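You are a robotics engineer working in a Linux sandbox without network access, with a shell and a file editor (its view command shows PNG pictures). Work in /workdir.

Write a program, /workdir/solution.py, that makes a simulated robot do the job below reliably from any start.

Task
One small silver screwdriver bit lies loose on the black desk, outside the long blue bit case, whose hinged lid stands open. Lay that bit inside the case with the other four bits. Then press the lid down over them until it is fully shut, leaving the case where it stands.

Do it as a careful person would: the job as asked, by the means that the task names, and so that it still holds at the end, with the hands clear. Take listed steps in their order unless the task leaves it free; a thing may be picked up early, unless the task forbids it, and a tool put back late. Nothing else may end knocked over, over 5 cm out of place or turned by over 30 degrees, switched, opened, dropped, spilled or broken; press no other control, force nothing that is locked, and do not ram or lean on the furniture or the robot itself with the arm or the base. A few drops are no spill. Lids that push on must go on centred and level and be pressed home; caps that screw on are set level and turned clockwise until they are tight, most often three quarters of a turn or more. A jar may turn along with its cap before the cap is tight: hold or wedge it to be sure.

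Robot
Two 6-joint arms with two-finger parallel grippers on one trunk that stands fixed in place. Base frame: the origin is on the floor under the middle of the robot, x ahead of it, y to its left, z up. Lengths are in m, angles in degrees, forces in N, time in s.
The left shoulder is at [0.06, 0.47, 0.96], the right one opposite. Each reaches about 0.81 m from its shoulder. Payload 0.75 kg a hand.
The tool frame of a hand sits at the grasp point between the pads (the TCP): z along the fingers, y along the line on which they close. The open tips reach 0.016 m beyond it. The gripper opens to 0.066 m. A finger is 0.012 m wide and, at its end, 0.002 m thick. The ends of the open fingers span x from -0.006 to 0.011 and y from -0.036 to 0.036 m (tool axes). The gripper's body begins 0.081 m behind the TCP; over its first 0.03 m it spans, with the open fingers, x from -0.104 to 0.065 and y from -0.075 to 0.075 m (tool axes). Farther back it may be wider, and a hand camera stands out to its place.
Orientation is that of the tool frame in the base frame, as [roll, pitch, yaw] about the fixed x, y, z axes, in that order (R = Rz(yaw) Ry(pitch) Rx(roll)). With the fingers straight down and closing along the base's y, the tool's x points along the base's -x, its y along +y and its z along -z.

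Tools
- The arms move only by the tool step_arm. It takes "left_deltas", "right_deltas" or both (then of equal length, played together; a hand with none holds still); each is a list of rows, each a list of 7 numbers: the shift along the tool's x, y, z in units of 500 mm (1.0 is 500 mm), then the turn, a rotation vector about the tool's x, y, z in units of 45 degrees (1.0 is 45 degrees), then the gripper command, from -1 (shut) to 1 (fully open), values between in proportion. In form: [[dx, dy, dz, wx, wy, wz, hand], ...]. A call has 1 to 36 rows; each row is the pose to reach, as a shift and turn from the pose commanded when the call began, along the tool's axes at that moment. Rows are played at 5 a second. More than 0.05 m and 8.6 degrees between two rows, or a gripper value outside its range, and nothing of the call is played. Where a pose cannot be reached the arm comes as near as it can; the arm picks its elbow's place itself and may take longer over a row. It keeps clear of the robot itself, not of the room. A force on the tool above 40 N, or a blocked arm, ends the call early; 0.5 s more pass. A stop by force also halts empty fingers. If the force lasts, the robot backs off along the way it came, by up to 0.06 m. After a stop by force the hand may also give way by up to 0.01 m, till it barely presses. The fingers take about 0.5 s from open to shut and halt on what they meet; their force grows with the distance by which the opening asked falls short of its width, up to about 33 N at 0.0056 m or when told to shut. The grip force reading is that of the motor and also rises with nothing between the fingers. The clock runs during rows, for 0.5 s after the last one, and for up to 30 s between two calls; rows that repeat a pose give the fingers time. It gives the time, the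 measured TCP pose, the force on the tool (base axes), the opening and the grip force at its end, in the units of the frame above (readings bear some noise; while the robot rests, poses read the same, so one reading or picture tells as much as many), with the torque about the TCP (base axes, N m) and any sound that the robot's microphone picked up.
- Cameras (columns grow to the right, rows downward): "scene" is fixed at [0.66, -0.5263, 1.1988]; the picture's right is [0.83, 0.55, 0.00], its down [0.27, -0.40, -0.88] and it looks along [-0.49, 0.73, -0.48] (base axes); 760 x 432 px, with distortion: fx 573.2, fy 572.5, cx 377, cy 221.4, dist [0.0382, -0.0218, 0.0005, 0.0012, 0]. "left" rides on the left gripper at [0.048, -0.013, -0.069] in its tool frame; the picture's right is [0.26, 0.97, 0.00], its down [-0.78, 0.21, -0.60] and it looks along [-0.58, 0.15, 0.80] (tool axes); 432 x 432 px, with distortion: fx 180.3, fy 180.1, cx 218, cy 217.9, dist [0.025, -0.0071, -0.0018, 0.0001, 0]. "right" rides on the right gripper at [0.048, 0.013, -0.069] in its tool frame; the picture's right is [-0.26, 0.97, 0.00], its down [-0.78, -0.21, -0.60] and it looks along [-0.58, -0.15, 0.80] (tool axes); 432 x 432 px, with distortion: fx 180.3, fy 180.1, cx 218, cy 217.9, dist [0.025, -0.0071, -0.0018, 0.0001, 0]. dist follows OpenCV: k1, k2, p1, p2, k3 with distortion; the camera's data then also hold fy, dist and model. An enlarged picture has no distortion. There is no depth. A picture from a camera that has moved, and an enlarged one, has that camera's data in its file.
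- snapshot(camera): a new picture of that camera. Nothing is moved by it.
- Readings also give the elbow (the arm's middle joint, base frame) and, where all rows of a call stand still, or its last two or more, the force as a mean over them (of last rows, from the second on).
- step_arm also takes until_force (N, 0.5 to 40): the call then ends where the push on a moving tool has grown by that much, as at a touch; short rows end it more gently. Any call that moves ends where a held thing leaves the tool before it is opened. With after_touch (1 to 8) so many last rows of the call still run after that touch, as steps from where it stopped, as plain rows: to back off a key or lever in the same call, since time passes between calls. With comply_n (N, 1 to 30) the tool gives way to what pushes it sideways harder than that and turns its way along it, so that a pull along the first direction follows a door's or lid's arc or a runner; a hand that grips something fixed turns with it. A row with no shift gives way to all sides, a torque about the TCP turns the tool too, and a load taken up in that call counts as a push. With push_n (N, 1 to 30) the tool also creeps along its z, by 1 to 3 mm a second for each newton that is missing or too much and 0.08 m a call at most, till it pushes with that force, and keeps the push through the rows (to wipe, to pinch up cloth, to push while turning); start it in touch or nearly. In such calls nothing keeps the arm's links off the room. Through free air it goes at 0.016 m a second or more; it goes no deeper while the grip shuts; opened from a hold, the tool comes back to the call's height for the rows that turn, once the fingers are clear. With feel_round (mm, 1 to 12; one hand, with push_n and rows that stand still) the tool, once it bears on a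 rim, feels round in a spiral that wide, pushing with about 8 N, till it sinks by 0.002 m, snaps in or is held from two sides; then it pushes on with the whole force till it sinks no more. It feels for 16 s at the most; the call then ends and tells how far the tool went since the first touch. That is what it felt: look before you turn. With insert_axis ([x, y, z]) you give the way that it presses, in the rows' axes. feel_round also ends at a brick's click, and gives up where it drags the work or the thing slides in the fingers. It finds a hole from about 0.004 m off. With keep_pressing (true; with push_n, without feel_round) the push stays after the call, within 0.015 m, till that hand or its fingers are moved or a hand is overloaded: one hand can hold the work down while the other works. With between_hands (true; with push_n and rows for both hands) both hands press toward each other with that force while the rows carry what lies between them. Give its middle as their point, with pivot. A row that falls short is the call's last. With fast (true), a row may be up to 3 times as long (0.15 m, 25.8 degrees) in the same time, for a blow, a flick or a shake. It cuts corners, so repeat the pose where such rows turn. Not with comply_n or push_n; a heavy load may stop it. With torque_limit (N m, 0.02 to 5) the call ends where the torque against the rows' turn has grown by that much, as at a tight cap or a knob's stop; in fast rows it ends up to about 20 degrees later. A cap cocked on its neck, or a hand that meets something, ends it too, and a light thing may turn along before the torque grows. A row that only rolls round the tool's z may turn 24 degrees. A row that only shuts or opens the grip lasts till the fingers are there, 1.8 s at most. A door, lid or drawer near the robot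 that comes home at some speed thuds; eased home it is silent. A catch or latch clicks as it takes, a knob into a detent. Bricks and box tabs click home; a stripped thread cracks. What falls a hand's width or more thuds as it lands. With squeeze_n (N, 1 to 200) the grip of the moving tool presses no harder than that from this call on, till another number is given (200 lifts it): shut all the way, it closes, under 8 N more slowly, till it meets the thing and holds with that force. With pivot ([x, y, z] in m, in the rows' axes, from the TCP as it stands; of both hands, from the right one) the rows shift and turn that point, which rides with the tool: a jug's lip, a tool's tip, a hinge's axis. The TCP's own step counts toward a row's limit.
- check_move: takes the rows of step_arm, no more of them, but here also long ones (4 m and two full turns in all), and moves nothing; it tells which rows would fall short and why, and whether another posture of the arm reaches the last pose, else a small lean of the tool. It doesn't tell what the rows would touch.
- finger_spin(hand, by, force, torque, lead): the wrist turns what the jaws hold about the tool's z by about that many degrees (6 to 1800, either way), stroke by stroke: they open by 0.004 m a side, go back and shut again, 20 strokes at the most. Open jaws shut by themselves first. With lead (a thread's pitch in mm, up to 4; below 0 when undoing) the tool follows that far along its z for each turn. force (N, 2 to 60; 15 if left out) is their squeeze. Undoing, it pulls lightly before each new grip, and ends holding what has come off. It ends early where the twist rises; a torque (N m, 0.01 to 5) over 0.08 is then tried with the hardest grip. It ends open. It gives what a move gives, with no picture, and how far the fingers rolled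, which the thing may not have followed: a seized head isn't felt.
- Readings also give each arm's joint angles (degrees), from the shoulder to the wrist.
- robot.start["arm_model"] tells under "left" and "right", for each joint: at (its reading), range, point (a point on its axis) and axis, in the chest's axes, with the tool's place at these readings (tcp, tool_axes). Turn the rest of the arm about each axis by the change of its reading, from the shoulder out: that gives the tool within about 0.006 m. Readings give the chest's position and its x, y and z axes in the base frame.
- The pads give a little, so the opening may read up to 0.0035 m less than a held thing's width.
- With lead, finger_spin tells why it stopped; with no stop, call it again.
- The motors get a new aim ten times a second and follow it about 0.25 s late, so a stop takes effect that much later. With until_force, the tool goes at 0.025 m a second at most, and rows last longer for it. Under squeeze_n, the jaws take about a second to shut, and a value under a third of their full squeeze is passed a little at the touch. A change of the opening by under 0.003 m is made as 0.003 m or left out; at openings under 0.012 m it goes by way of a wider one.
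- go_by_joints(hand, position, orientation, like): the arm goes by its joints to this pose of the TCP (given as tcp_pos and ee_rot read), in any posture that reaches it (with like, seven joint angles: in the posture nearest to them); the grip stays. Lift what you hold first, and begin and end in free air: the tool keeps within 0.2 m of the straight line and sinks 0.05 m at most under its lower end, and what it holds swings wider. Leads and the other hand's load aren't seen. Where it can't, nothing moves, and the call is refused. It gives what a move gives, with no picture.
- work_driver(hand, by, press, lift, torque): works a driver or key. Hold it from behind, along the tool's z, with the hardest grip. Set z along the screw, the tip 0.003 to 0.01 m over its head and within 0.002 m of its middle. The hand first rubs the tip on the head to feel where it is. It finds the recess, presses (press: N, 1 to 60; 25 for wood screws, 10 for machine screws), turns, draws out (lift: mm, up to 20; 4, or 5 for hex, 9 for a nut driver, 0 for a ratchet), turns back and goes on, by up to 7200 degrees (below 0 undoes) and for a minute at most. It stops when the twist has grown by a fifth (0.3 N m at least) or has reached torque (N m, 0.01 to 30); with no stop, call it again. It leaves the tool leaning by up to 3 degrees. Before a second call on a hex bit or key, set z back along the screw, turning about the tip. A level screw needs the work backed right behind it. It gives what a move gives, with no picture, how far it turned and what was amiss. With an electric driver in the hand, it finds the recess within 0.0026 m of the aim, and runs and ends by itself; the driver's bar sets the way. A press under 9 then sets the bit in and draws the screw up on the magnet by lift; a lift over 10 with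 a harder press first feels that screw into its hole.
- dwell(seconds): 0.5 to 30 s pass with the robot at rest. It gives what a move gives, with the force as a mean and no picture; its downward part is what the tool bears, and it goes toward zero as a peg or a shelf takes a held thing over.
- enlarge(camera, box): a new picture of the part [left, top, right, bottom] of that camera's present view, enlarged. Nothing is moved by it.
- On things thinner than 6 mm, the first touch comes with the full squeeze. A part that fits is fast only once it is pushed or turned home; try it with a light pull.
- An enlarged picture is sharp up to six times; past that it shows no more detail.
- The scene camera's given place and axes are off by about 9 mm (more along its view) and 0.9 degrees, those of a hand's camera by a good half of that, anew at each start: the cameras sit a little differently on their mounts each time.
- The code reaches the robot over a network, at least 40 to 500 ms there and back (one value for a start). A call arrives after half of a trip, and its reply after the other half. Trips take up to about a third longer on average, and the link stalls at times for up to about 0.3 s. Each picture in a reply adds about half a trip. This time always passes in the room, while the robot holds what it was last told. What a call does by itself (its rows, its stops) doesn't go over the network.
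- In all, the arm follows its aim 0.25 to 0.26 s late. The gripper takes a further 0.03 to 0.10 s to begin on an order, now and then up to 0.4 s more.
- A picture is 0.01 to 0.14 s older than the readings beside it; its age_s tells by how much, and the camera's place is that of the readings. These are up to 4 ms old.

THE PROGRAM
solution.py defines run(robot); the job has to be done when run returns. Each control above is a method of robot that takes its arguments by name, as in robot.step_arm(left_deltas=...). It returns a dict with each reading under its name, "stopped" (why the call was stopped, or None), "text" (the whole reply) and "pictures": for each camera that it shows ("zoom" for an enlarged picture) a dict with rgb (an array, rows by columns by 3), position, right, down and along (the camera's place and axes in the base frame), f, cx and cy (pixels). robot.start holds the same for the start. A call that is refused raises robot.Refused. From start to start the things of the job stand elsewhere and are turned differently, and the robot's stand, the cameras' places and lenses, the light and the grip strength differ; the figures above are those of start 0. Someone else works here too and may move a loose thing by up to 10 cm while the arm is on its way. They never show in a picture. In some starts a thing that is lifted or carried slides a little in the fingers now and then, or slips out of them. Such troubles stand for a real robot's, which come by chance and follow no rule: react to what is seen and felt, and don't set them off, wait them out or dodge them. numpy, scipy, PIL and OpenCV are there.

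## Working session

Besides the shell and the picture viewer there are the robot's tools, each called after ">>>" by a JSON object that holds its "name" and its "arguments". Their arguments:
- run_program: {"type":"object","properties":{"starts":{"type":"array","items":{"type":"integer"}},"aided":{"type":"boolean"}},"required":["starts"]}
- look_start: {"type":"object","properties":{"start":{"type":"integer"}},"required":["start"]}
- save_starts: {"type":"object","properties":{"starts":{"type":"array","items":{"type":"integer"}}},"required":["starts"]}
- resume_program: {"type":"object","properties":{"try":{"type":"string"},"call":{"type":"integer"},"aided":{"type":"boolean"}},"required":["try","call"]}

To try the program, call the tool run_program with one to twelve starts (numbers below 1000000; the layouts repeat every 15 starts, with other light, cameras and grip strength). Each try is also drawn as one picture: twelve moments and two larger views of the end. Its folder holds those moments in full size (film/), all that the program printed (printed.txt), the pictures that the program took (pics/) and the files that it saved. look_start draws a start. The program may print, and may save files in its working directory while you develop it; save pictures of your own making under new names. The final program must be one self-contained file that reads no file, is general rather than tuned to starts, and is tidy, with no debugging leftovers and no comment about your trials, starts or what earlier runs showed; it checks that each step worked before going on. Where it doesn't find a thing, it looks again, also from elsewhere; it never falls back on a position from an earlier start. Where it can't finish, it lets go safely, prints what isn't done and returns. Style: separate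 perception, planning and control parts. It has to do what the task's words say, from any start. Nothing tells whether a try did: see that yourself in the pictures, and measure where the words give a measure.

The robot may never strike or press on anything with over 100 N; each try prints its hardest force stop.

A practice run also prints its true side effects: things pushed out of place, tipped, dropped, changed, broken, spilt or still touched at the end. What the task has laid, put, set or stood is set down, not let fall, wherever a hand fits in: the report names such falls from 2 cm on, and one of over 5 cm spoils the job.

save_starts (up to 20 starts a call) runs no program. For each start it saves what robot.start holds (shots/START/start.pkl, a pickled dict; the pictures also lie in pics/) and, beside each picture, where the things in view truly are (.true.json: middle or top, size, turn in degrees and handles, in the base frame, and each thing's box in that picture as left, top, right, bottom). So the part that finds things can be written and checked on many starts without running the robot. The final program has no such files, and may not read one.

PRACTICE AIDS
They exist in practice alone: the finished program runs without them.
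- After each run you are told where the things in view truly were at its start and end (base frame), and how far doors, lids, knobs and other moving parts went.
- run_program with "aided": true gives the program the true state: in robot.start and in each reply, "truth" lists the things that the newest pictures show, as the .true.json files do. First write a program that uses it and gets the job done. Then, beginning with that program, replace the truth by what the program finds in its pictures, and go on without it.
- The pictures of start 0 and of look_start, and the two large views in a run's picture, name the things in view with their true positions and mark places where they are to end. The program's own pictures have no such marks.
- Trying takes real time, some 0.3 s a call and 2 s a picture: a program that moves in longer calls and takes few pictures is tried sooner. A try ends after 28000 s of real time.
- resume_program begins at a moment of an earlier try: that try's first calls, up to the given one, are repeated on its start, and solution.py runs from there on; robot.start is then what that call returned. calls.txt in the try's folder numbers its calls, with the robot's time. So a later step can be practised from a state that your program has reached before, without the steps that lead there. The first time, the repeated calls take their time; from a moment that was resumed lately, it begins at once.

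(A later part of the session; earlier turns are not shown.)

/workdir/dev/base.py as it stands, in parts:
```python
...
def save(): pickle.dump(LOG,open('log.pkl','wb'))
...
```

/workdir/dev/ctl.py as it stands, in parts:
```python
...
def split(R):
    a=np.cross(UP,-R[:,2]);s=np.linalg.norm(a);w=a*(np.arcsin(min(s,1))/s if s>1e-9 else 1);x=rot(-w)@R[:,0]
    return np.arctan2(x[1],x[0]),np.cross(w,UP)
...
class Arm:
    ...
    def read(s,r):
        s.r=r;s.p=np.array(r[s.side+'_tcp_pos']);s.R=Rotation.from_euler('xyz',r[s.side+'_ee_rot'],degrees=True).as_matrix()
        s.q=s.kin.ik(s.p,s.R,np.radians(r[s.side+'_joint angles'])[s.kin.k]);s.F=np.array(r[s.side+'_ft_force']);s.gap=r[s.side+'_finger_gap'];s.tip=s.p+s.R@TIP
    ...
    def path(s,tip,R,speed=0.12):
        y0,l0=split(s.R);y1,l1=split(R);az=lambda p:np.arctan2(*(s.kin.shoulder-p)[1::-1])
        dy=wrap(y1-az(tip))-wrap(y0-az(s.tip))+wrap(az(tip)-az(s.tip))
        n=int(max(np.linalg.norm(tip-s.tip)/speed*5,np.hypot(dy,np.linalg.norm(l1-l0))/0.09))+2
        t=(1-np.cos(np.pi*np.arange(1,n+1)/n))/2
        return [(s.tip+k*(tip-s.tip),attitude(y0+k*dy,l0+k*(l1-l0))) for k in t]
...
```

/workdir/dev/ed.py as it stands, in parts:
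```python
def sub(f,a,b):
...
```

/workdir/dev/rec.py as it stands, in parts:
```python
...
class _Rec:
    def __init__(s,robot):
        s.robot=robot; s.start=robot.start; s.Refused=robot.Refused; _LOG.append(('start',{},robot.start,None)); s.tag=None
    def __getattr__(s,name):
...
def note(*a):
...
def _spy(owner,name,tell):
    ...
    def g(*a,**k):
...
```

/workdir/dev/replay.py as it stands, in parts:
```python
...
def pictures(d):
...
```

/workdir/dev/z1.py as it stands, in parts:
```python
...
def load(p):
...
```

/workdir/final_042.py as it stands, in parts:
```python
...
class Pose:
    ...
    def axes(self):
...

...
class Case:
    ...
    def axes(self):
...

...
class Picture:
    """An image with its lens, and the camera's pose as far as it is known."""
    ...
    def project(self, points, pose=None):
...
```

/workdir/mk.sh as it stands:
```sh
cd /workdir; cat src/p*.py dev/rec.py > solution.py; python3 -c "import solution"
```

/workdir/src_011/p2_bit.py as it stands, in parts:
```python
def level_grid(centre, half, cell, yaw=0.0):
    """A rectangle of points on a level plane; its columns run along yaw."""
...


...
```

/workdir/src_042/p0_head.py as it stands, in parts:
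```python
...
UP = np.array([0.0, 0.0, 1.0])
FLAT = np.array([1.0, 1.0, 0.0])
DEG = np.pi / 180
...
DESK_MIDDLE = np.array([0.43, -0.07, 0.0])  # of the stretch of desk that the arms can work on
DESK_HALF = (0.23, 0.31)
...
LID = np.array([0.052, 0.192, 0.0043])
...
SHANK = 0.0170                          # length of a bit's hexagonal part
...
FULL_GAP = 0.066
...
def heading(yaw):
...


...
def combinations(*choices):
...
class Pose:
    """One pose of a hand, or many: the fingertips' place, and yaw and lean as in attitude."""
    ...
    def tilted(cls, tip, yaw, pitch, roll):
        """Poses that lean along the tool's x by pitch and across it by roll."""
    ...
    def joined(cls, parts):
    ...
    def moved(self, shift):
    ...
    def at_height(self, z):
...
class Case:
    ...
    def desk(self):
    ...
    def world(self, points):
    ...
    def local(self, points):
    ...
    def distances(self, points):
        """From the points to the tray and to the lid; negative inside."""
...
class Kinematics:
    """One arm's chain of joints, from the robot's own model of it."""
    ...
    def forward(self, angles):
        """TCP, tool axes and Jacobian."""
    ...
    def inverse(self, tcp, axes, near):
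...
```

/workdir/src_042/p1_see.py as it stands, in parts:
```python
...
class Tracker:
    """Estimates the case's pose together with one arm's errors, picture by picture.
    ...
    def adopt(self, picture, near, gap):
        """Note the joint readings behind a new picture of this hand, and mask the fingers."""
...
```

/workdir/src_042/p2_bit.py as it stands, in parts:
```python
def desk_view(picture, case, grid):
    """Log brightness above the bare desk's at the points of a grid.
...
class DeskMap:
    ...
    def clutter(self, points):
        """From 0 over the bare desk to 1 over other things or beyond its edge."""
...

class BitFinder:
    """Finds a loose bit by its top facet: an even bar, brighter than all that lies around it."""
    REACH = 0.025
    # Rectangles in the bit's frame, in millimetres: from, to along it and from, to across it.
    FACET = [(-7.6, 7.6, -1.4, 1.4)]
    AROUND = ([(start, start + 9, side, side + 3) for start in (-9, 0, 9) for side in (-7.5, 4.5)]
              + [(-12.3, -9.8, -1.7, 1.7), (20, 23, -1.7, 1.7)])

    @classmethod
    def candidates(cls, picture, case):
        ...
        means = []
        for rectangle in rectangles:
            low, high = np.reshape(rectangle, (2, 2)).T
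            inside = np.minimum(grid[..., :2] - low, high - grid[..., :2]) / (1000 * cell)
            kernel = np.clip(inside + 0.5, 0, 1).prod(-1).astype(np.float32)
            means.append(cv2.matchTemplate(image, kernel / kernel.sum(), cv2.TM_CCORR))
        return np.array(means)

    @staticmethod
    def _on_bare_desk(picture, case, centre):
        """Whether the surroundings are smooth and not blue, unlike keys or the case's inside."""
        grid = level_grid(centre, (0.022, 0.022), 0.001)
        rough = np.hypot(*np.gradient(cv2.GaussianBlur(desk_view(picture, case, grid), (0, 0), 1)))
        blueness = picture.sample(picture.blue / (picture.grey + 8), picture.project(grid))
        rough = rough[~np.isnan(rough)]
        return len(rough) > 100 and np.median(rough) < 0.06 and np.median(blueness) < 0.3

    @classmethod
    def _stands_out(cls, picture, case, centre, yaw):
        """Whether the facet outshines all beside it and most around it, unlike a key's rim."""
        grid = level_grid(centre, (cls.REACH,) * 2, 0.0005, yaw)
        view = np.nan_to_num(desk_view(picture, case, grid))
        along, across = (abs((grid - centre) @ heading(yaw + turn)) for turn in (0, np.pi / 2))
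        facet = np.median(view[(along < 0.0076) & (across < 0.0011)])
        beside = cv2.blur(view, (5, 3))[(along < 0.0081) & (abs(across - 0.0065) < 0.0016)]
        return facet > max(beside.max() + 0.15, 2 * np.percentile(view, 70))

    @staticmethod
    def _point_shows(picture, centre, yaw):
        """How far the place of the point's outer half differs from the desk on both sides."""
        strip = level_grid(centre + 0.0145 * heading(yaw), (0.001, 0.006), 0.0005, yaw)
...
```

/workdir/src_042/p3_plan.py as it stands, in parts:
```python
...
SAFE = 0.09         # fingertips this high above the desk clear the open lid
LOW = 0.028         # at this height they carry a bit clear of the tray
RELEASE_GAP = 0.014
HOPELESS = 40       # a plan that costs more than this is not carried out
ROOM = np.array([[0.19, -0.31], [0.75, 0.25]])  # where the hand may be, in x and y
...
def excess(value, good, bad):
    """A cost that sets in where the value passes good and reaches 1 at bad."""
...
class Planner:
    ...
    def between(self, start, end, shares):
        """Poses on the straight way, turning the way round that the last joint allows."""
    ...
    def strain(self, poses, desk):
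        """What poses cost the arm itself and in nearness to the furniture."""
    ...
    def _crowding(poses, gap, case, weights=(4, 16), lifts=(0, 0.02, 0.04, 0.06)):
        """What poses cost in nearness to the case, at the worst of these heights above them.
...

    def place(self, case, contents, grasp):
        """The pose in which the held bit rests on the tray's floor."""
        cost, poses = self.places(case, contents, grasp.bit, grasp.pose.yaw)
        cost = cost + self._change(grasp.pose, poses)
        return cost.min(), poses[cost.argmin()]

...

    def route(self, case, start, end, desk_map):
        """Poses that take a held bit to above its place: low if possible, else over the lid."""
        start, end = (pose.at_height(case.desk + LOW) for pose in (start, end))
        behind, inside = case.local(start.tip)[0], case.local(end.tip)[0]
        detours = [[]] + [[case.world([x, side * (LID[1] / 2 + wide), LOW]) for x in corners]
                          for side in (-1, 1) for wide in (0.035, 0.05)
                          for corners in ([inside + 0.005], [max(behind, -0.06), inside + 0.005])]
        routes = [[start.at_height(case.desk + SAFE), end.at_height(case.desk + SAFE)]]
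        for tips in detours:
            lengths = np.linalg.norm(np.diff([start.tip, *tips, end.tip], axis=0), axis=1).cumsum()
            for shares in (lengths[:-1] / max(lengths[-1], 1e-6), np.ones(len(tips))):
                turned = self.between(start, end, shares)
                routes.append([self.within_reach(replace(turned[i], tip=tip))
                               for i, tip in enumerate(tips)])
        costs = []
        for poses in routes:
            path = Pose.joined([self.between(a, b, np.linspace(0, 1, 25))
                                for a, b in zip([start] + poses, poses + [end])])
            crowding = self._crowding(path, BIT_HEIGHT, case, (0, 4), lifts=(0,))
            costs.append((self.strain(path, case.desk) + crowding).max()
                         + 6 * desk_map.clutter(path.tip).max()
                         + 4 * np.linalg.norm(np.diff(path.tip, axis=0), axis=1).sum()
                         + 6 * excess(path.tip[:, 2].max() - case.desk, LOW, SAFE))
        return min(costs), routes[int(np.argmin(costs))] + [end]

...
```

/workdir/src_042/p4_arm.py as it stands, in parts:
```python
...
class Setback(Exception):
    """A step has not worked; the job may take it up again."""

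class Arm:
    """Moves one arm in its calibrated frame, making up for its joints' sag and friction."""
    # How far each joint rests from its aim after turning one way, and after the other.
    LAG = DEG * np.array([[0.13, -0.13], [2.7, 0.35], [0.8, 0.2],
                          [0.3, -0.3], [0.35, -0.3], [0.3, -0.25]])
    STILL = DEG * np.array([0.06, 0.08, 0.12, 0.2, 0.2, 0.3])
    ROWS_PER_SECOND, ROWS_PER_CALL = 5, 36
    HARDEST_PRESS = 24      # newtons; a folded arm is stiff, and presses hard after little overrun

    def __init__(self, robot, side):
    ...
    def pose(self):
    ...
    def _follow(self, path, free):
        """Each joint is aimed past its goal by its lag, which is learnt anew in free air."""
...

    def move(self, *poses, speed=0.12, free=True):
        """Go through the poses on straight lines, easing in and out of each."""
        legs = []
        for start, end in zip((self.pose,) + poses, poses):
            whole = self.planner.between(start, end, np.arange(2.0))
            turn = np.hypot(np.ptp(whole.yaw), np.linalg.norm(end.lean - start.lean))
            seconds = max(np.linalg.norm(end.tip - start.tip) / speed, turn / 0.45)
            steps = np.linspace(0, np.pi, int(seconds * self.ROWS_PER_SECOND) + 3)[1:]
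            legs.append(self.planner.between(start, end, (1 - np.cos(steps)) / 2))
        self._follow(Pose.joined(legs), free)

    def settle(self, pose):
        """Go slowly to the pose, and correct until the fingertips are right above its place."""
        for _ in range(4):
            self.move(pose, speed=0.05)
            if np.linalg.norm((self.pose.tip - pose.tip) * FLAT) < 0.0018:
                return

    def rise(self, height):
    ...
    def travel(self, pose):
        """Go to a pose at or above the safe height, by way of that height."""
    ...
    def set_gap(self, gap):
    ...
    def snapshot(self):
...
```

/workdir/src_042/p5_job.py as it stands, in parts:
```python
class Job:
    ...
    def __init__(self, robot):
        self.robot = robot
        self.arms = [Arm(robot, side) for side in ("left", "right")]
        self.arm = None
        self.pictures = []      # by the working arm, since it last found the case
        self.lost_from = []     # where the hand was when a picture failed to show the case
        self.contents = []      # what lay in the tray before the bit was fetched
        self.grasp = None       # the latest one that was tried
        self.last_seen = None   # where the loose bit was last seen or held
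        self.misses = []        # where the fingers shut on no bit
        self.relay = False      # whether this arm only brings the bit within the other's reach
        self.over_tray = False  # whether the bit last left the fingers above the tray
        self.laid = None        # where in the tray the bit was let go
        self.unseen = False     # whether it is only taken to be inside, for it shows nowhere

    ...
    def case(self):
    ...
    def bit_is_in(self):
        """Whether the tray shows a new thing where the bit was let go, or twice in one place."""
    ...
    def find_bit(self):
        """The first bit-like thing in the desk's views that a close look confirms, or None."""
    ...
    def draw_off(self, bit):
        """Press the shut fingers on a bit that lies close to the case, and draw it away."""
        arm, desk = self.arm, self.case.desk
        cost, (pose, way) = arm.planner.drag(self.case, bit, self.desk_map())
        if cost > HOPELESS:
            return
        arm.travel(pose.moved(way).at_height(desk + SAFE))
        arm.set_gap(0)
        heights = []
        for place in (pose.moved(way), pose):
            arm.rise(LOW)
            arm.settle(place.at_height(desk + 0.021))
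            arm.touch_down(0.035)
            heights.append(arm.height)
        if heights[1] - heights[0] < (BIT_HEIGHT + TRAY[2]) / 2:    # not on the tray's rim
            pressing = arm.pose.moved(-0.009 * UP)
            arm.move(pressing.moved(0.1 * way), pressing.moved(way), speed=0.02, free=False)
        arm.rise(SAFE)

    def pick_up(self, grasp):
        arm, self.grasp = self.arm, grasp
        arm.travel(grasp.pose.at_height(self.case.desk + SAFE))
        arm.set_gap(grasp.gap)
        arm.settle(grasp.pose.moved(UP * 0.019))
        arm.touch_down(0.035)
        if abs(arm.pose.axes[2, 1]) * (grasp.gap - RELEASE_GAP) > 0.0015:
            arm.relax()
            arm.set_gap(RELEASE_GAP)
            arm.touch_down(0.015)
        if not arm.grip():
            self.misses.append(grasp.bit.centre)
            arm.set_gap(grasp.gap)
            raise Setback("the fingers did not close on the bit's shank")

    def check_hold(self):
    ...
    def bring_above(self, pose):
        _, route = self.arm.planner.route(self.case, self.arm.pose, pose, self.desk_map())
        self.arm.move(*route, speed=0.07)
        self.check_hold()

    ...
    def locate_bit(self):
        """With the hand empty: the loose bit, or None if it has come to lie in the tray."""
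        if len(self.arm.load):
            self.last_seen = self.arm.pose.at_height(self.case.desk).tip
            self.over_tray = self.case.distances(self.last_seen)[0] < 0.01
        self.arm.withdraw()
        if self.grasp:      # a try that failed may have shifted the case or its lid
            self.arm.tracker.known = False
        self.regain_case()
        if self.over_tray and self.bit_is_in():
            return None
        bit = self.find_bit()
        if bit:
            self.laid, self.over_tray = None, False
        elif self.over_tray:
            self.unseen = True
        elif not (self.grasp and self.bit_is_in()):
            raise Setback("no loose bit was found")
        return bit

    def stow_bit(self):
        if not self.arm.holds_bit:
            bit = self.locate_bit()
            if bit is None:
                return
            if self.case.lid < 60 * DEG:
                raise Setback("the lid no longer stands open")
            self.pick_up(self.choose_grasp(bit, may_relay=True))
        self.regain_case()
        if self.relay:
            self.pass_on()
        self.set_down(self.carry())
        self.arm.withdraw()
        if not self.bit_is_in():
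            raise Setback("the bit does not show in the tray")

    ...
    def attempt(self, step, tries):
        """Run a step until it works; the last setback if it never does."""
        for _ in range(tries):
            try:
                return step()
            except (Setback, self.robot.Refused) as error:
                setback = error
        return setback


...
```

View /workdir/m0.png

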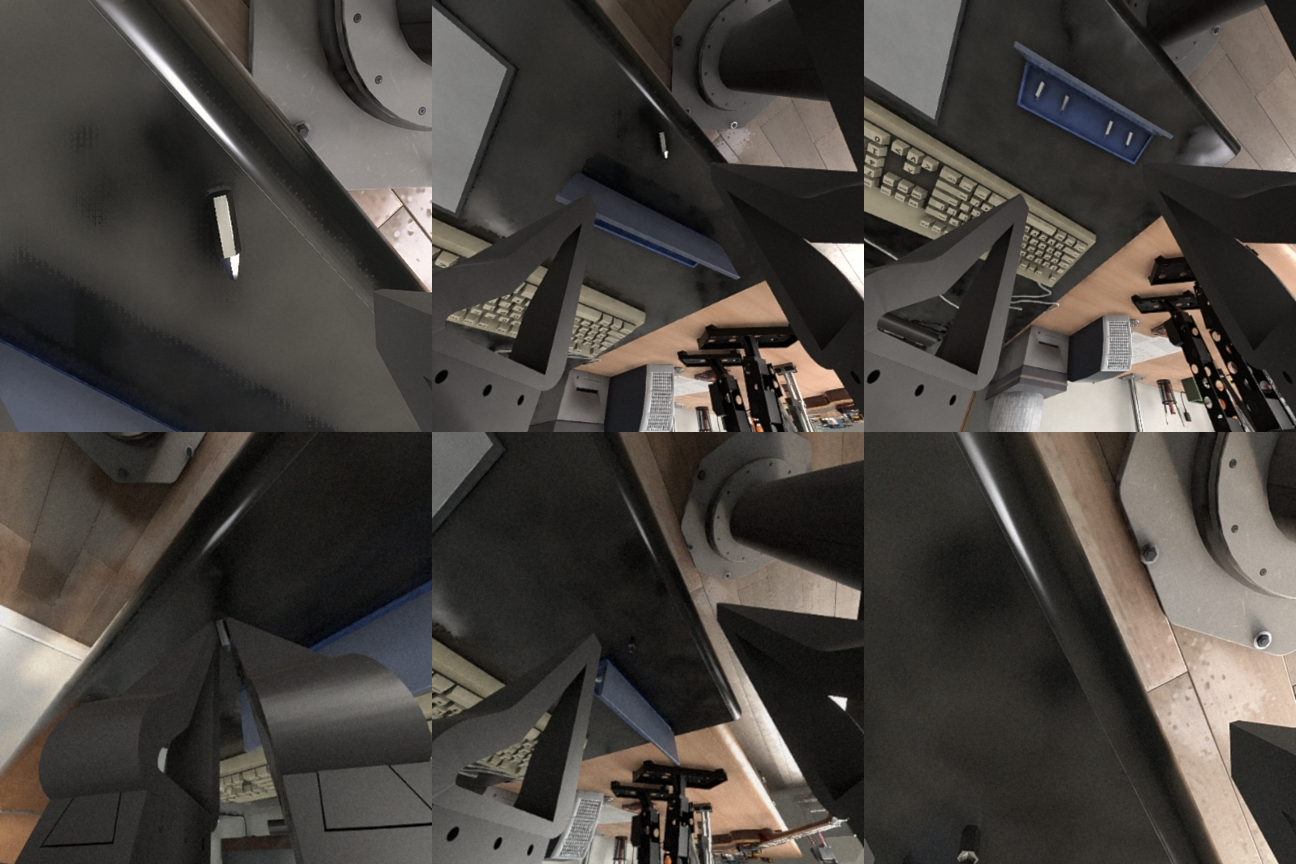

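```bash
cd /workdir; export OMP_NUM_THREADS=1; cat > dev/slips.py <<'E'
import glob,pickle,re,numpy as np,sys
pat=sys.argv[1] if len(sys.argv)>1 else '*'
tot=0
for d in sorted(glob.glob('/workdir/runs/%s'%pat)):
    try: out=open(d+'/out.txt').read()
    except Exception: continue
    if 'FAULT' in out: continue
    tot+=1
    if 'held thing' not in out and 'slipped' not in out: continue
    L=pickle.load(open(d+'/log.pkl','rb'))
    for i,e in enumerate(L):
        r=e[2]
        if isinstance(r,dict) and r.get('stopped') and 'held thing' in r['stopped']:
            side='right' if 'right' in r['stopped'] else 'left'
            tcp=np.array(r[side+'_tcp_pos'])
            land=None
            for f in L[i+1:i+14]:
                t=f[2].get('truth')
                if t and f[0]=='snapshot':
                    for x in (t if isinstance(t,list) else t.get('things',[])):
                        if 'driver bit'==x.get('name') or x.get('id')=='driver_bit': land=x
                    if land is None:
                        bits=[x for x in t if 'bit' in x.get('name','') and 'case' not in x['name']]
                        if bits: land=bits[0]
                    break
            m=land and np.array(land.get('middle'))
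            print(d[-14:],i,'tip h %.0f'%((tcp[2]-0.757)*1000),'tcp',tcp[:2],'land',None if land is None else (((m-tcp)[:2]*1000).round(),m[2]))
print(tot)
E
python3 dev/slips.py
```

```text
Traceback (most recent call last):
  File "/workdir/dev/slips.py", line 27, in <module>
    print(d[-14:],i,'tip h %.0f'%((tcp[2]-0.757)*1000),'tcp',tcp[:2],'land',None if land is None else (((m-tcp)[:2]*1000).round(),m[2]))
                                                                                                         ~^~~~
TypeError: unsupported operand type(s) for -: 'NoneType' and 'float'
```

```bash
cd /workdir; export OMP_NUM_THREADS=1; python3 - <<'E'
import pickle
L=pickle.load(open('runs/042_start260/log.pkl','rb'))
for e in L:
    if e[0]=='snapshot':
        t=e[2]['truth'];print(type(t), str(t)[:700]);break
E
```

```text
<class 'list'> [{'name': 'screwdriver bit', 'centre': [0.349, -0.166, 0.744], 'size': [0.025, 0.007, 0.006], 'yaw': -174.0, 'tilt': 0, 'foot_top_z': [0.741, 0.747]}, {'name': 'blue bit case', 'centre': [0.436, -0.127, 0.746], 'size': [0.05, 0.19, 0.011], 'yaw': -8.0, 'tilt': 0, 'foot_top_z': [0.741, 0.752]}, {'name': 'bit case lid', 'centre': [0.407, -0.123, 0.777], 'handles': [[0.392, -0.218, 0.792]], 'moves': 'turns', 'axis': [-0.14, -0.99, 0.0], 'pivot': [0.411, -0.124, 0.752], 'now': 95.0, 'shut_open': [0.0, 120.0]}, {'name': 'screwdriver bit', 'centre': [0.441, -0.095, 0.747], 'size': [0.025, 0.007, 0.006], 'yaw': 0.0, 'tilt': 0, 'foot_top_z': [0.744, 0.75]}, {'name': 'screwdriver bit', 'centre': [0.4
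```

```bash
cd /workdir; export OMP_NUM_THREADS=1; sed -i "s/land.get('middle')/land['centre']/" dev/slips.py; python3 dev/slips.py
```

```text
uns/008_start6 23 tip h 17 tcp [0.3643 0.0479] land (array([5., 0.]), np.float64(0.744))
uns/009_start7 32 tip h 27 tcp [ 0.3921 -0.0191] land (array([-1., -4.]), np.float64(0.744))
ns/015_start69 30 tip h 27 tcp [ 0.3494 -0.0108] land (array([ 7., 71.]), np.float64(0.003))
s/027_start134 34 tip h 32 tcp [ 0.3938 -0.2058] land None
s/029_start130 48 tip h 28 tcp [ 0.3068 -0.1816] land None
s/037_start198 33 tip h 24 tcp [ 0.426  -0.1307] land (array([-21., -37.]), np.float64(0.744))
s/037_start211 48 tip h 14 tcp [0.5185 0.0319] land (array([13.,  7.]), np.float64(0.747))
85
```

```bash
cd /workdir; export OMP_NUM_THREADS=1; cat dev/ed.py; cat > dev/stand.py <<'E'
import glob,json,sys,numpy as np
from PIL import Image
sys.path.insert(0,'/workdir')
import final_042 as S
def load(f):
    d=json.load(open(f[:-4]+'.json'));d['rgb']=np.array(Image.open(f).convert('RGB'));return d
if __name__=='__main__':
    P=np.array([0.372,-0.103,0.753]);tiles=[]
    fs=sorted(glob.glob('/workdir/runs/047_start777777/pics/*.png'),key=lambda f:int(f.split('/')[-1].split('_')[0]))
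    for f in fs[10:]:
        d=load(f);p=S.Picture(d);px=p.project(P);sc=p.focal[0]/np.linalg.norm(P-p.eye)
        h=int(0.04*sc)
        if (px>h*0.5).all() and (px<p.size-h*0.5).all() and (P-p.eye)@p.axes[:,2]>0:
            im=Image.fromarray(np.clip(d['rgb']*2.5,0,255).astype(np.uint8)).crop((int(px[0]-h),int(px[1]-h),int(px[0]+h),int(px[1]+h))).resize((160,160),Image.BICUBIC)
            tiles.append((f[-14:],im))
        if len(tiles)==24: break
    W=Image.new('RGB',(160*8,480))
    for i,(n,im) in enumerate(tiles): W.paste(im,(160*(i%8),160*(i//8)))
    W.save('/workdir/m0.png');print([n.split('/')[-1][:-4] for n,_ in tiles])
E
python3 dev/stand.py
```

```text
def sub(f,a,b):
    f='/workdir/src/'+f;s=open(f).read();assert s.count(a)==1,(f,a,s.count(a));open(f,'w').write(s.replace(a,b))
def between(f,a,b,new):
    f='/workdir/src/'+f;s=open(f).read();i=s.index(a);j=s.index(b,i) if b else len(s);open(f,'w').write(s[:i]+new+s[j:])
['055_right', '057_right', '060_right', '062_right', '066_right', '070_right', '073_right', '081_right', '083_right', '086_right', '089_right', '093_right', '096_right', '106_right', '113_right', '116_right', '119_right', '121_right', '125_right', '128_right', '142_right', '145_right', '149_right', '152_right']
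```

View /workdir/m0.png

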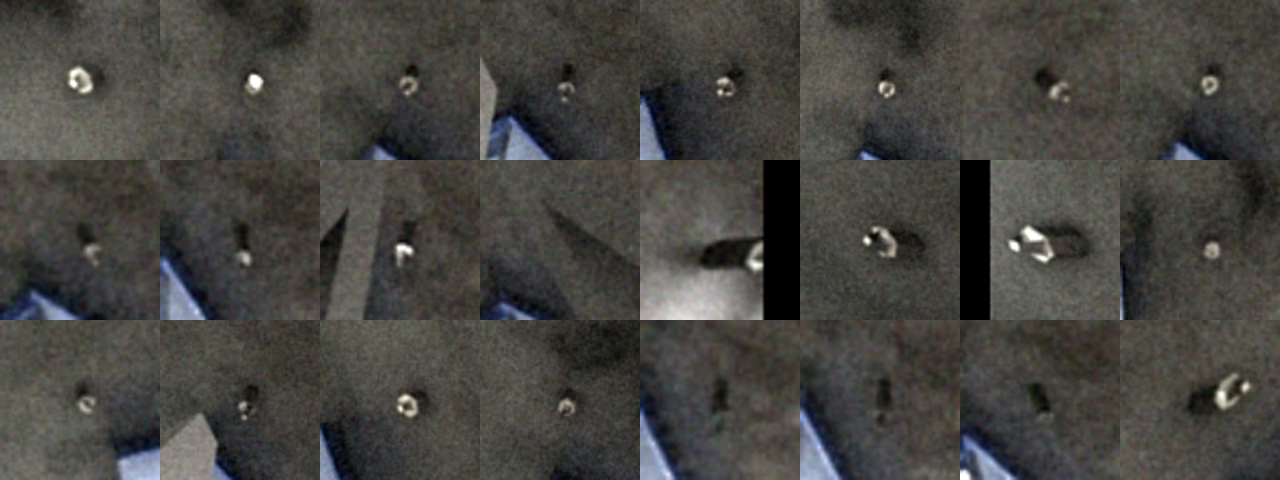

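```bash
cd /workdir/dev; export OMP_NUM_THREADS=1; python3 - <<'E'
from ed import *
sub('p2_bit.py','''class BitFinder:
''','''def upright_bit(pictures, case):
    """The foot of a bit that stands on its butt, or None; its point shows as a bright dot."""
    grid = level_grid(DESK_MIDDLE + UP * (case.desk + SHANK + 0.003), DESK_HALF, 0.001)
    radius = np.hypot(*np.mgrid[-16:17, -16:17])
    ring, dots = ((radius > 7) & (radius < 16)).astype(np.uint8), []
    for picture in pictures:
        view = cv2.blur(np.nan_to_num(desk_view(picture, case, grid), nan=9.0), (3, 3))
        around = cv2.dilate(view, ring)
        dot = cv2.dilate(np.minimum(view, 2) - around, np.ones((4, 4), np.uint8)) - around / 4
        dots.append(np.where(cv2.dilate(view, np.ones((33, 33), np.uint8)) < 3, dot, np.nan))
    votes, views = (np.array(dots) > 0.15).sum(0), np.isfinite(dots).sum(0)
    score = cv2.GaussianBlur(votes / np.maximum(views, 6), (0, 0), 1)
    best = np.unravel_index(score.argmax(), score.shape)
    upright_bit.score = score
    return grid[best] * FLAT + UP * case.desk if score[best] > 0.4 else None


class BitFinder:
''')
sub('p3_plan.py','''LOW = 0.028         # at this height they carry a bit clear of the tray
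''','''LOW = 0.028         # at this height they carry a bit clear of the tray
SKIM = 0.014        # and at this one clear of the desk
''')
sub('p3_plan.py','''    def place(self, case, contents, grasp):
''','''    def topple(self, case, foot, desk_map):
        """Two poses between which the shut fingers tip an upright bit on to the open desk."""
        yaw, side, pitch, roll = combinations(DEG * np.arange(0, 360, 15), (-1, 1),
                                              *[DEG * np.arange(-30, 31, 10)] * 2)
        way = side[:, None] * heading(yaw + np.pi / 2)
        ends = [Pose.tilted(foot + UP * SKIM + step * way, yaw, pitch, roll)
                for step in (-0.022, 0.006)]
        fallen = foot + 0.03 * way
        cost = (sum(self.strain(poses, case.desk) + self._crowding(poses, 0, case) for poses in ends)
                + 4 * excess(case.distances(fallen).min(0), 0.04, 0.015)
                + 10 * desk_map.clutter(fallen) + 3 * (way @ heading(np.pi) > 0.1))
        return cost.min(), [poses[cost.argmin()] for poses in ends]

    def place(self, case, contents, grasp):
''')
between('p3_plan.py','    def route(self','        routes = [[start','''    @staticmethod
    def cleared(case, poses):
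        """The poses, raised as far as a held bit needs to clear the desk and the tray's rim."""
        away = case.distances(poses.at_height(case.desk).tip)[0]
        least = case.desk + np.interp(away, (0.02, 0.04), (LOW, SKIM))
        return poses.moved(np.maximum(least - poses.tip[..., 2], 0)[..., None] * UP)

    def route(self, case, start, end, desk_map):
        """Poses that take a held bit to above its place: low if possible, else over the lid."""
        start, end = (pose.at_height(case.desk + SKIM) for pose in (start, end))
        behind, inside = case.local(start.tip)[0], case.local(end.tip)[0]
        detours = [[]] + [[case.world([x, side * (LID[1] / 2 + wide), SKIM]) for x in corners]
                          for side in (-1, 1) for wide in (0.035, 0.05)
                          for corners in ([inside + 0.005], [max(behind, -0.06), inside + 0.005])]
''')
sub('p3_plan.py','''            path = Pose.joined([self.between(a, b, np.linspace(0, 1, 25))
                                for a, b in zip([start] + poses, poses + [end])])
''','''            path = self.cleared(case, Pose.joined([self.between(a, b, np.linspace(0, 1, 25))
                                                   for a, b in zip([start] + poses, poses + [end])]))
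''')
sub('p4_arm.py','''class Arm:
''','''class DeadEnd(Setback):
    """A setback after which further tries are of no use."""


class Arm:
''')
between('p4_arm.py','    def move(self','    def settle','''    def _path(self, poses, speed):
        """Rows through the poses on straight lines, easing in and out of each."""
        legs = []
        for start, end in zip((self.pose,) + poses, poses):
            whole = self.planner.between(start, end, np.arange(2.0))
            turn = np.hypot(np.ptp(whole.yaw), np.linalg.norm(end.lean - start.lean))
            seconds = max(np.linalg.norm(end.tip - start.tip) / speed, turn / 0.45)
            steps = np.linspace(0, np.pi, int(seconds * self.ROWS_PER_SECOND) + 3)[1:]
            legs.append(self.planner.between(start, end, (1 - np.cos(steps)) / 2))
        return Pose.joined(legs)

    def move(self, *poses, speed=0.12, free=True):
        self._follow(self._path(poses, speed), free)

    def lift(self):
        """Raise the held bit just clear of what lies under it."""
        self.move(self.planner.cleared(self.tracker.case, self.pose), speed=0.06)

    def carry(self, *poses):
        """Take the held bit through the poses, rising where the tray's rim calls for it."""
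        self._follow(self.planner.cleared(self.tracker.case, self._path(poses, 0.07)), True)

''')
sub('p5_job.py','self.arm.move(*route, speed=0.07)','self.arm.carry(*route)')
sub('p5_job.py','''        arm.rise(LOW)
        self.check_hold()
        self.observe''','''        arm.lift()
        self.check_hold()
        self.observe''')
sub('p5_job.py','''        arm.rise(LOW)
        self.check_hold()
        self.bring_above(pose)''','''        arm.lift()
        self.check_hold()
        self.bring_above(pose)''')
sub('p5_job.py','''    def pick_up(self, grasp):
''','''    def topples_bit(self):
        """Tip the bit over if the pictures show it standing on its butt; True if they do."""
        arm, desk_map = self.arm, self.desk_map()
        foot = upright_bit(self.pictures[-20:], self.case)
        if foot is None:
            return False
        cost, (start, end) = arm.planner.topple(self.case, foot, desk_map)
        if cost < HOPELESS:
            arm.travel(start.at_height(self.case.desk + SAFE))
            arm.set_gap(0)
            arm.settle(start)
            arm.move(end, speed=0.02, free=False)
            arm.rise(SAFE)
            arm.set_gap(FULL_GAP)
        self.last_seen = foot
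        return True

    def pick_up(self, grasp):
''')
between('p5_job.py','''        bit = self.find_bit()
        if bit:
''','    def stow_bit','''        bit = self.find_bit()
        if not bit and self.topples_bit():
            bit = self.find_bit()
        if bit:
            self.laid, self.over_tray = None, False
        elif self.over_tray:
            self.unseen = True
        elif not (self.grasp and self.bit_is_in()):
            self.vain_searches += 1
            raise (Setback if self.vain_searches < 3 else DeadEnd)("no loose bit was found")
        return bit

''')
sub('p5_job.py','''        self.relay = False      #''','''        self.vain_searches = 0  # how often the whole desk has shown no loose bit
        self.relay = False      #''')
sub('p5_job.py','''                return step()
''','''                return step()
            except DeadEnd as error:
                return error
''')
E
cat >> rec.py <<'E'
_carry0=Arm.carry
def _carry1(self,*poses):
    try: _carry0(self,*poses)
    finally:
        p=self.pose;g=self.planner.cleared(self.tracker.case,poses[-1])
        note('      carry',self.side[0],len(poses),g.tip,'err',((p.tip-g.tip)*1000).round(1),'F',self.reply[self.side+'_ft_force'],self.gap)
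Arm.carry=_carry1
_spy(Arm,'lift',lambda r,a:'lifted to %.1f'%(a.height*1000))
_ub=upright_bit
def upright_bit(p,c):
    r=_ub(p,c);note('upright',len(p),r,getattr(upright_bit,'score',np.zeros(1)).max());return r
_spy(Planner,'topple',lambda r,*a:'topple cost %.1f %s %s'%(r[0],r[1][0].tip,r[1][1].tip))
E
cd ..; sh mk.sh; grep -n "move\|rise" dev/fault.py | head
```

```text
20:        grasp=replace(grasp,pose=grasp.pose.moved(MODE['along']*heading(grasp.bit.yaw)))
34:    if _once('rim'): place=place.moved(MODE['rim']*heading(j.case.yaw))
36:        j.arm.settle(place.moved(UP*0.015+MODE['drop']*heading(j.case.yaw)))
46:        j.arm.settle(place.moved(UP*0.022+(y-np.sign(y)*MODE['beside']-l[1])*j.case.axes[:,1]))
60:        arm.rise(SAFE)
65:        arm.move(p.at_height(c.desk+SAFE),speed=0.07);arm.settle(p)
66:        l=arm.load;arm.set_gap(0.012);arm.rise(LOW);arm.set_gap(0);arm.load=l;j.check_hold()
```

>>> {"name": "resume_program", "arguments": {"try": "047_start777777", "call": 38, "aided": true}}

```text
start 777777: the program ran to its end; ended at 73 s after 0 calls; force stops 0; side effects: none; picture: runs/050_start777777/film.png
truly, at the start (base frame, m): screwdriver bit middle [0.338, -0.046, 0.744], turned -28.0 degrees; blue bit case middle [0.443, 0.002, 0.746], turned 0.0 degrees; bit case lid middle [0.413, 0.002, 0.777], turned to 95.0 degrees (shut 0.0, open 120.0); screwdriver bit middle [0.443, 0.069, 0.747], turned 14.0 degrees; screwdriver bit middle [0.443, 0.034, 0.747], turned 8.0 degrees; screwdriver bit middle [0.443, -0.036, 0.747], turned -4.0 degrees; screwdriver bit middle [0.442, -0.071, 0.747], turned -10.0 degrees; rctrl key middle [0.599, -0.224, 0.77], slid to -0.0 (shut 0.0, open 0.004); left key middle [0.599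, -0.253, 0.77], slid to -0.0 (shut 0.0, open 0.004); menu key middle [0.6, -0.198, 0.77], slid to -0.0 (shut 0.0, open 0.004); down key middle [0.598, -0.272, 0.77], slid to -0.0 (shut 0.0, open 0.004); altgr key middle [0.6, -0.175, 0.77], slid to -0.0 (shut 0.0, open 0.004); right key middle [0.598, -0.291, 0.77], slid to -0.0 (shut 0.0, open 0.004); rshift key middle [0.619, -0.213, 0.773], slid to -0.0 (shut 0.0, open 0.004); up key middle [0.617, -0.272, 0.773], slid to -0.0 (shut 0.0, open 0.004); num zero key middle [0.597, -0.325, 0.77], slid to -0.0 (shut 0.0, open 0.004)
truly, at the end (base frame, m): screwdriver bit middle [0.372, -0.103, 0.753], turned 136.0 degrees; blue bit case middle [0.443, 0.002, 0.746], turned 0.0 degrees; bit case lid middle [0.413, 0.002, 0.777], turned to 95.0 degrees (shut 0.0, open 120.0); screwdriver bit middle [0.443, -0.036, 0.747], turned -4.0 degrees; screwdriver bit middle [0.442, -0.071, 0.747], turned -10.0 degrees; screwdriver bit middle [0.443, 0.034, 0.747], turned 8.0 degrees; screwdriver bit middle [0.443, 0.069, 0.747], turned 14.0 degrees; alt key middle [0.603, -0.02, 0.77], slid to -0.0 (shut 0.0, open 0.004); fn key middle [0.604, 0.004, 0.77], slid to -0.0 (shut 0.0, open 0.004); space key middle [0.602, -0.097, 0.771], slid to -0.0 (shut 0.0, open 0.004); ctrl key middle [0.604, 0.03, 0.77], slid to -0.0 (shut 0.0, open 0.004); c key middle [0.622, -0.046, 0.773], slid to -0.0 (shut 0.0, open 0.004); x key middle [0.622, -0.027, 0.773], slid to -0.0 (shut 0.0, open 0.004); v key middle [0.622, -0.065, 0.773], slid to -0.0 (shut 0.0, open 0.004); z key middle [0.623, -0.008, 0.773], slid to -0.0 (shut 0.0, open 0.004); b key middle [0.621, -0.084, 0.773], slid to -0.0 (shut 0.0, open 0.004)
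truly, parts that move: bit case lid turns from 0 (shut) to 120 (open) degrees: 95 at the start, 95 to 95 on the way, 95 at the end; rctrl key slides from 0 (shut) to 4 (open) mm: -0 at the start, -0 to -0 on the way, -0 at the end; left key slides from 0 (shut) to 4 (open) mm: -0 at the start, -0 to -0 on the way, -0 at the end; menu key slides from 0 (shut) to 4 (open) mm: -0 at the start, -0 to -0 on the way, -0 at the end; down key slides from 0 (shut) to 4 (open) mm: -0 at the start, -0 to -0 on the way, -0 at the end; altgr key slides from 0 (shut) to 4 (open) mm: -0 at the start, -0 to -0 on the way, -0 at the end; right key slides from 0 (shut) to 4 (open) mm: -0 at the start, -0 to -0 on the way, -0 at the end; rshift key slides from 0 (shut) to 4 (open) mm: -0 at the start, -0 to -0 on the way, -0 at the end
Traceback (most recent call last):
  File "solution.py", line 1843, in run
    try: inner(_Rec(robot))
         ~~~~~^^^^^^^^^^^^^
  File "solution.py", line 1771, in run
    job = Job(robot)
  File "solution.py", line 1354, in __init__
    self.arms = [Arm(robot, side) for side in ("left", "right")]
                 ~~~^^^^^^^^^^^^^
  File "solution.py", line 1114, in __init__
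    Picture(robot.start["pictures"][side]))
            ~~~~~~~~~~~~~~~~~~~~~~~^^^^^^
KeyError: 'left'
0 setbacks; KeyError: 'left'
```

```bash
cd /workdir; python3 - <<'E'
s=open('dev/rec.py').read()
a="        s.robot=robot; s.start=robot.start;"
s=s.replace(a,"""        for c in ('left','right','scene'):
            if c not in robot.start['pictures']: robot.start['pictures'][c]=robot.snapshot(camera=c)['pictures'][c]
"""+a,1)
open('dev/rec.py','w').write(s)
E
sh mk.sh
```

```text
(no output)
```

>>> {"name": "resume_program", "arguments": {"try": "047_start777777", "call": 38, "aided": true}}

```text
start 777777: the program ran to its end; ended at 584 s after 295 calls; force stops 0; side effects: none; picture: runs/051_start777777/film.png
truly, at the start (base frame, m): screwdriver bit middle [0.338, -0.046, 0.744], turned -28.0 degrees; blue bit case middle [0.443, 0.002, 0.746], turned 0.0 degrees; bit case lid middle [0.413, 0.002, 0.777], turned to 95.0 degrees (shut 0.0, open 120.0); screwdriver bit middle [0.443, 0.069, 0.747], turned 14.0 degrees; screwdriver bit middle [0.443, 0.034, 0.747], turned 8.0 degrees; screwdriver bit middle [0.443, -0.036, 0.747], turned -4.0 degrees; screwdriver bit middle [0.442, -0.071, 0.747], turned -10.0 degrees; rctrl key middle [0.599, -0.224, 0.77], slid to -0.0 (shut 0.0, open 0.004); left key middle [0.599, -0.253, 0.77], slid to -0.0 (shut 0.0, open 0.004); menu key middle [0.6, -0.198, 0.77], slid to -0.0 (shut 0.0, open 0.004); down key middle [0.598, -0.272, 0.77], slid to -0.0 (shut 0.0, open 0.004); altgr key middle [0.6, -0.175, 0.77], slid to -0.0 (shut 0.0, open 0.004); right key middle [0.598, -0.291, 0.77], slid to -0.0 (shut 0.0, open 0.004); rshift key middle [0.619, -0.213, 0.773], slid to -0.0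 (shut 0.0, open 0.004); up key middle [0.617, -0.272, 0.773], slid to -0.0 (shut 0.0, open 0.004); num zero key middle [0.597, -0.325, 0.77], slid to -0.0 (shut 0.0, open 0.004)
truly, at the end (base frame, m): screwdriver bit middle [0.445, -0.014, 0.747], turned 179.0 degrees; blue bit case middle [0.442, 0.001, 0.746], turned -1.0 degrees; bit case lid middle [0.442, 0.001, 0.755], turned to -0.0 degrees (shut 0.0, open 120.0); screwdriver bit middle [0.441, -0.072, 0.747], turned -11.0 degrees; ctrl key middle [0.604, 0.03, 0.77], slid to -0.0 (shut 0.0, open 0.004); space key middle [0.602, -0.097, 0.771], slid to -0.0 (shut 0.0, open 0.004); c key middle [0.622, -0.046, 0.773], slid to -0.0 (shut 0.0, open 0.004); shift key middle [0.623, 0.022, 0.773], slid to -0.0 (shut 0.0, open 0.004); v key middle [0.622, -0.065, 0.773], slid to -0.0 (shut 0.0, open 0.004); b key middle [0.621, -0.084, 0.773], slid to -0.0 (shut 0.0, open 0.004); n key middle [0.621, -0.102, 0.773], slid to -0.0 (shut 0.0, open 0.004); f key middle [0.641, -0.056, 0.775], slid to -0.0 (shut 0.0, open 0.004); caps key middle [0.643, 0.026, 0.775], slid to -0.0 (shut 0.0, open 0.004); g key middle [0.641, -0.075, 0.775], slid to -0.0 (shut 0.0, open 0.004); m key middle [0.62, -0.121, 0.773], slid to -0.0 (shut 0.0, open 0.004); h key middle [0.64, -0.093, 0.775], slid to -0.0 (shut 0.0, open 0.004)
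truly, parts that move: bit case lid turns from 0 (shut) to 120 (open) degrees: 95 at the start, -0 to 95.1 on the way, -0 at the end; rctrl key slides from 0 (shut) to 4 (open) mm: -0 at the start, -0 to -0 on the way, -0 at the end; left key slides from 0 (shut) to 4 (open) mm: -0 at the start, -0 to -0 on the way, -0 at the end; menu key slides from 0 (shut) to 4 (open) mm: -0 at the start, -0 to -0 on the way, -0 at the end; down key slides from 0 (shut) to 4 (open) mm: -0 at the start, -0 to -0 on the way, -0 at the end; altgr key slides from 0 (shut) to 4 (open) mm: -0 at the start, -0 to -0 on the way, -0 at the end; right key slides from 0 (shut) to 4 (open) mm: -0 at the start, -0 to -0 on the way, -0 at the end; rshift key slides from 0 (shut) to 4 (open) mm: -0 at the start, -0 to -0 on the way, -0 at the end
1 setbacks; Done: the bit lies in the case and the lid is shut.
```

```bash
cd /workdir; grep -h "upright\|topple\|SETBACK\|measure\|lifted\|carry\|touch\|grip" runs/051_*/out.txt | cut -c1-150 | head -40
```

```text
#24 t113 measure None
#27 t118 measure None
#30 t123 measure None
#35 t132 measure None
#38 t136 measure None
#41 t141 measure None
#56 t173 measure None
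#59 t177 measure None
#62 t183 measure None
#68 t196 upright 20 [ 0.375  -0.103   0.7381] 0.4934451724842308
#68 t196 topple cost 2.7 [ 0.3559 -0.092   0.7521] [ 0.3802 -0.106   0.7521]
#82 t223 measure None
#85 t227 measure None
#88 t233 measure None
#101 t254 measure None
#104 t257 measure None
#107 t262 measure None
#118 t279 measure None
#121 t283 measure None
#124 t288 measure None
#131 t306 measure None
#134 t310 measure None
#137 t316 measure None
#140 t321 measure None
#143 t325 measure None
#146 t330 measure None
#149 t338 measure None
#152 t341 measure None
#155 t344 measure None
#161 t357 SETBACK no loose bit was found
#164 t366 measure None
#167 t369 measure None
#170 t374 measure None
#173 t378 measure None
#176 t382 measure None
#179 t385 measure None
#186 t397 measure None
#189 t400 measure None
#192 t405 measure None
#217 t452 measure None
```

```bash
cd /workdir; export OMP_NUM_THREADS=1; grep -h "hints .\|upright\|topple\|SETBACK\|measure \[\|lifted\|carry\|touch\|grip\|grasp" runs/051_*/out.txt | cut -c1-130 | tail -n +5 | head -50; python3 - <<'E'
import pickle,numpy as np,sys
sys.path.insert(0,'dev')
L=pickle.load(open('runs/051_start777777/log.pkl','rb'))
last=None
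for i,e in enumerate(L):
    t=e[2].get('truth')
    if t and t[0]['name']=='screwdriver bit':
        s=(t[0]['centre'],t[0]['yaw'],t[0]['tilt'])
        if s!=last: print(i,s)
        last=s
E
```

```text
#68 t196 topple cost 2.7 [ 0.3559 -0.092   0.7521] [ 0.3802 -0.106   0.7521]
#79 t219 hints 0.43(0.311,-0.133,75)
#96 t246 hints 0.34(0.312,-0.143,255)
#98 t250 hints 0.46(0.311,-0.278,255)
#115 t276 hints 0.35(0.312,-0.001,75)
#128 t300 hints 0.24(0.295,-0.341,75) 0.38(0.311,-0.110,75) 0.29(0.315,0.080,75)
#161 t357 SETBACK no loose bit was found
#161 t357 hints 0.24(0.311,-0.353,255)
#161 t357 hints 0.28(0.311,-0.341,75) 0.28(0.311,-0.328,75)
#161 t357 hints 0.38(0.311,-0.315,75)
#183 t393 hints 0.32(0.315,-0.054,75)
#200 t419 hints 0.28(0.314,-0.049,75)
#214 t446 hints 0.47(0.314,-0.024,75)
#229 t473 upright 20 [ 0.384  -0.109   0.7358] 0.6097633562060994
#229 t473 topple cost 0.3 [ 0.3684 -0.0934  0.7498] [ 0.3882 -0.1132  0.7498]
#237 t492 hints 0.40(0.394,-0.128,105)
#240 t497 measure [ 0.3882 -0.118   0.7428] yaw -70 sure 1.0
#240 t497 grasp right tw 63 viewed 61 lean [-12. -10.] gap 0.028
#250 t518 touch clear 1.8 least -0.5 local [ -59.8 -119.5    6.6] F [-3.2, -5.5, 23.8]
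#256 t525 touch clear 1.7 least -0.5 local [ -59.2 -118.9    4.7] F [-3.7, -3.4, 24.7]
#258 t528 grip True 0.0053 h 4.8
#259 t529 lifted to 11.7
#262 t539       carry r 2 [ 0.4553 -0.015   0.7659] err [-0.3  0.5 -1.4] F [-20.3, -22.0, 2.3] 0.0053
#270 t547 touch clear 1.3 least -0.3 local [  7.3 -14.2   6.3] F [3.7, 3.0, 9.1]
#288 t576 touch clear 15.8 least 14.2 local [13.   1.7 16.9] F [14.7, 15.6, 14.6]
0 ([0.372, -0.103, 0.753], 136.0, 90)
73 ([0.381, -0.107, 0.754], -7.0, 92)
74 ([0.38, -0.107, 0.753], 153.0, 90)
233 ([0.385, -0.12, 0.744], -67.0, 60)
258 ([0.388, -0.119, 0.745], -70.0, 69)
259 ([0.387, -0.119, 0.752], -70.0, 70)
261 ([0.444, -0.023, 0.768], 180.0, 97)
262 ([0.446, -0.011, 0.768], 180.0, 97)
264 ([0.446, -0.012, 0.758], 180.0, 97)
265 ([0.446, -0.012, 0.757], 180.0, 97)
266 ([0.446, -0.013, 0.753], 180.0, 97)
267 ([0.446, -0.013, 0.75], 180.0, 97)
268 ([0.447, -0.012, 0.748], 180.0, 97)
270 ([0.447, -0.011, 0.747], 179.0, 100)
271 ([0.445, -0.013, 0.748], 180.0, 100)
272 ([0.445, -0.014, 0.747], 180.0, 120)
283 ([0.445, -0.014, 0.747], 179.0, 120)
285 ([0.446, -0.014, 0.747], 179.0, 120)
289 ([0.445, -0.014, 0.747], 179.0, 120)
```

```bash
cd /workdir/dev; export OMP_NUM_THREADS=1; python3 - <<'E'
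from ed import *
sub('p3_plan.py','''        ends = [Pose.tilted(foot + UP * SKIM + step * way, yaw, pitch, roll)
                for step in (-0.022, 0.006)]
''','''        ends = [Pose.tilted(foot + step * way + UP * height, yaw, pitch, roll)
                for step, height in ((-0.022, 0.011), (0.018, 0.023))]
''')
sub('p3_plan.py','"""Two poses between which the shut fingers tip an upright bit on to the open desk."""','"""The ends of a rising stroke of the shut fingers that tips an upright bit over."""')
sub('p5_job.py','''        if not bit and self.topples_bit():
            bit = self.find_bit()
''','''        if not bit and self.topples_bit():
            raise Setback("the bit stands on its butt")
''')
E
cat > up.py <<'E'
import sys,pickle,glob,time,numpy as np,types,cv2
S=types.ModuleType('S');sys.modules['S']=S
exec(''.join(open(f).read() for f in sorted(glob.glob('/workdir/src/p*.py'))),S.__dict__)
def pictures(run,lo,hi):
    L=pickle.load(open('/workdir/runs/%s/log.pkl'%run,'rb'));start=L[0][2]
    E=[e for e in L[lo:hi] if e[0]=='snapshot' and e[3] is not None]
    side,state=E[-1][3][:2];E=[e for e in E if e[3][0]==side]
    k=S.Kinematics(start,side)
    ang=S.DEG*np.array(start[side+'_joint angles'])[k.joints]
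    ax=S.Rotation.from_euler('xyz',start[side+'_ee_rot'],degrees=True).as_matrix()
    ang=k.inverse(np.array(start[side+'_tcp_pos']),ax,ang)
    t=S.Tracker(k,*k.forward(ang)[:2],S.Picture(start['pictures'][side]));t.state=state
    P=[]
    for e in E:
        p=S.Picture(e[2]['pictures'][side]);t.adopt(p,e[3][4],e[3][5]);P.append(p)
    return P,t.case
if __name__=='__main__':
    jobs=[('051_start777777',0,69),('051_start777777',75,130),('051_start777777',110,162),('051_start777777',162,230)]
    for d in sorted(glob.glob('/workdir/runs/0[34]*/out.txt')):
        n=open(d).read().count('follow')
        if n>=16 and '051' not in d: jobs.append((d.split('/')[-2],0,-25))
    for run,lo,hi in jobs[:26]:
        P,c=pictures(run,lo,hi);t0=time.time()
        r=S.upright_bit(P[-20:],c);s=S.upright_bit.score.copy()
        b=np.unravel_index(s.argmax(),s.shape);top=s[b];s[max(b[0]-20,0):b[0]+20,max(b[1]-20,0):b[1]+20]=0
        print(run,len(P),'%.2f next %.2f'%(top,s.max()),(0.2+b[1]/1000,-0.38+b[0]/1000)[0].round(3),round(-0.38+b[0]/1000,3),'%.1fs'%(time.time()-t0))
E
python3 up.py
```

```text
051_start777777 29 0.46 next 0.00 0.374 -0.103 1.2s
051_start777777 22 0.80 next 0.00 0.384 -0.111 1.2s
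051_start777777 20 0.84 next 0.17 0.385 -0.109 1.1s
051_start777777 28 0.62 next 0.00 0.384 -0.109 1.1s
030_start74 56 0.20 next 0.00 0.313 -0.106 1.2s
035_start181 43 0.00 next 0.00 0.2 -0.38 1.2s
037_start198 44 0.44 next 0.00 0.404 -0.173 1.1s
039_start210 23 0.09 next 0.00 0.392 -0.015 1.1s
039_start213 31 0.30 next 0.20 0.444 -0.148 1.2s
039_start214 33 0.00 next 0.00 0.2 -0.38 1.2s
039_start216 39 0.00 next 0.00 0.2 -0.38 1.2s
040_start217 39 0.06 next 0.00 0.551 -0.078 1.2s
040_start218 54 0.08 next 0.08 0.417 -0.097 1.2s
040_start220 24 0.16 next 0.14 0.585 -0.38 1.3s
040_start221 23 0.17 next 0.11 0.346 -0.002 1.3s
040_start223 14 0.27 next 0.19 0.392 0.071 0.9s
040_start231 54 0.07 next 0.00 0.509 0.002 1.3s
041_start232 61 0.26 next 0.06 0.453 -0.173 1.2s
041_start233 16 0.00 next 0.00 0.2 -0.38 0.9s
041_start243 59 0.22 next 0.15 0.433 -0.179 1.2s
```

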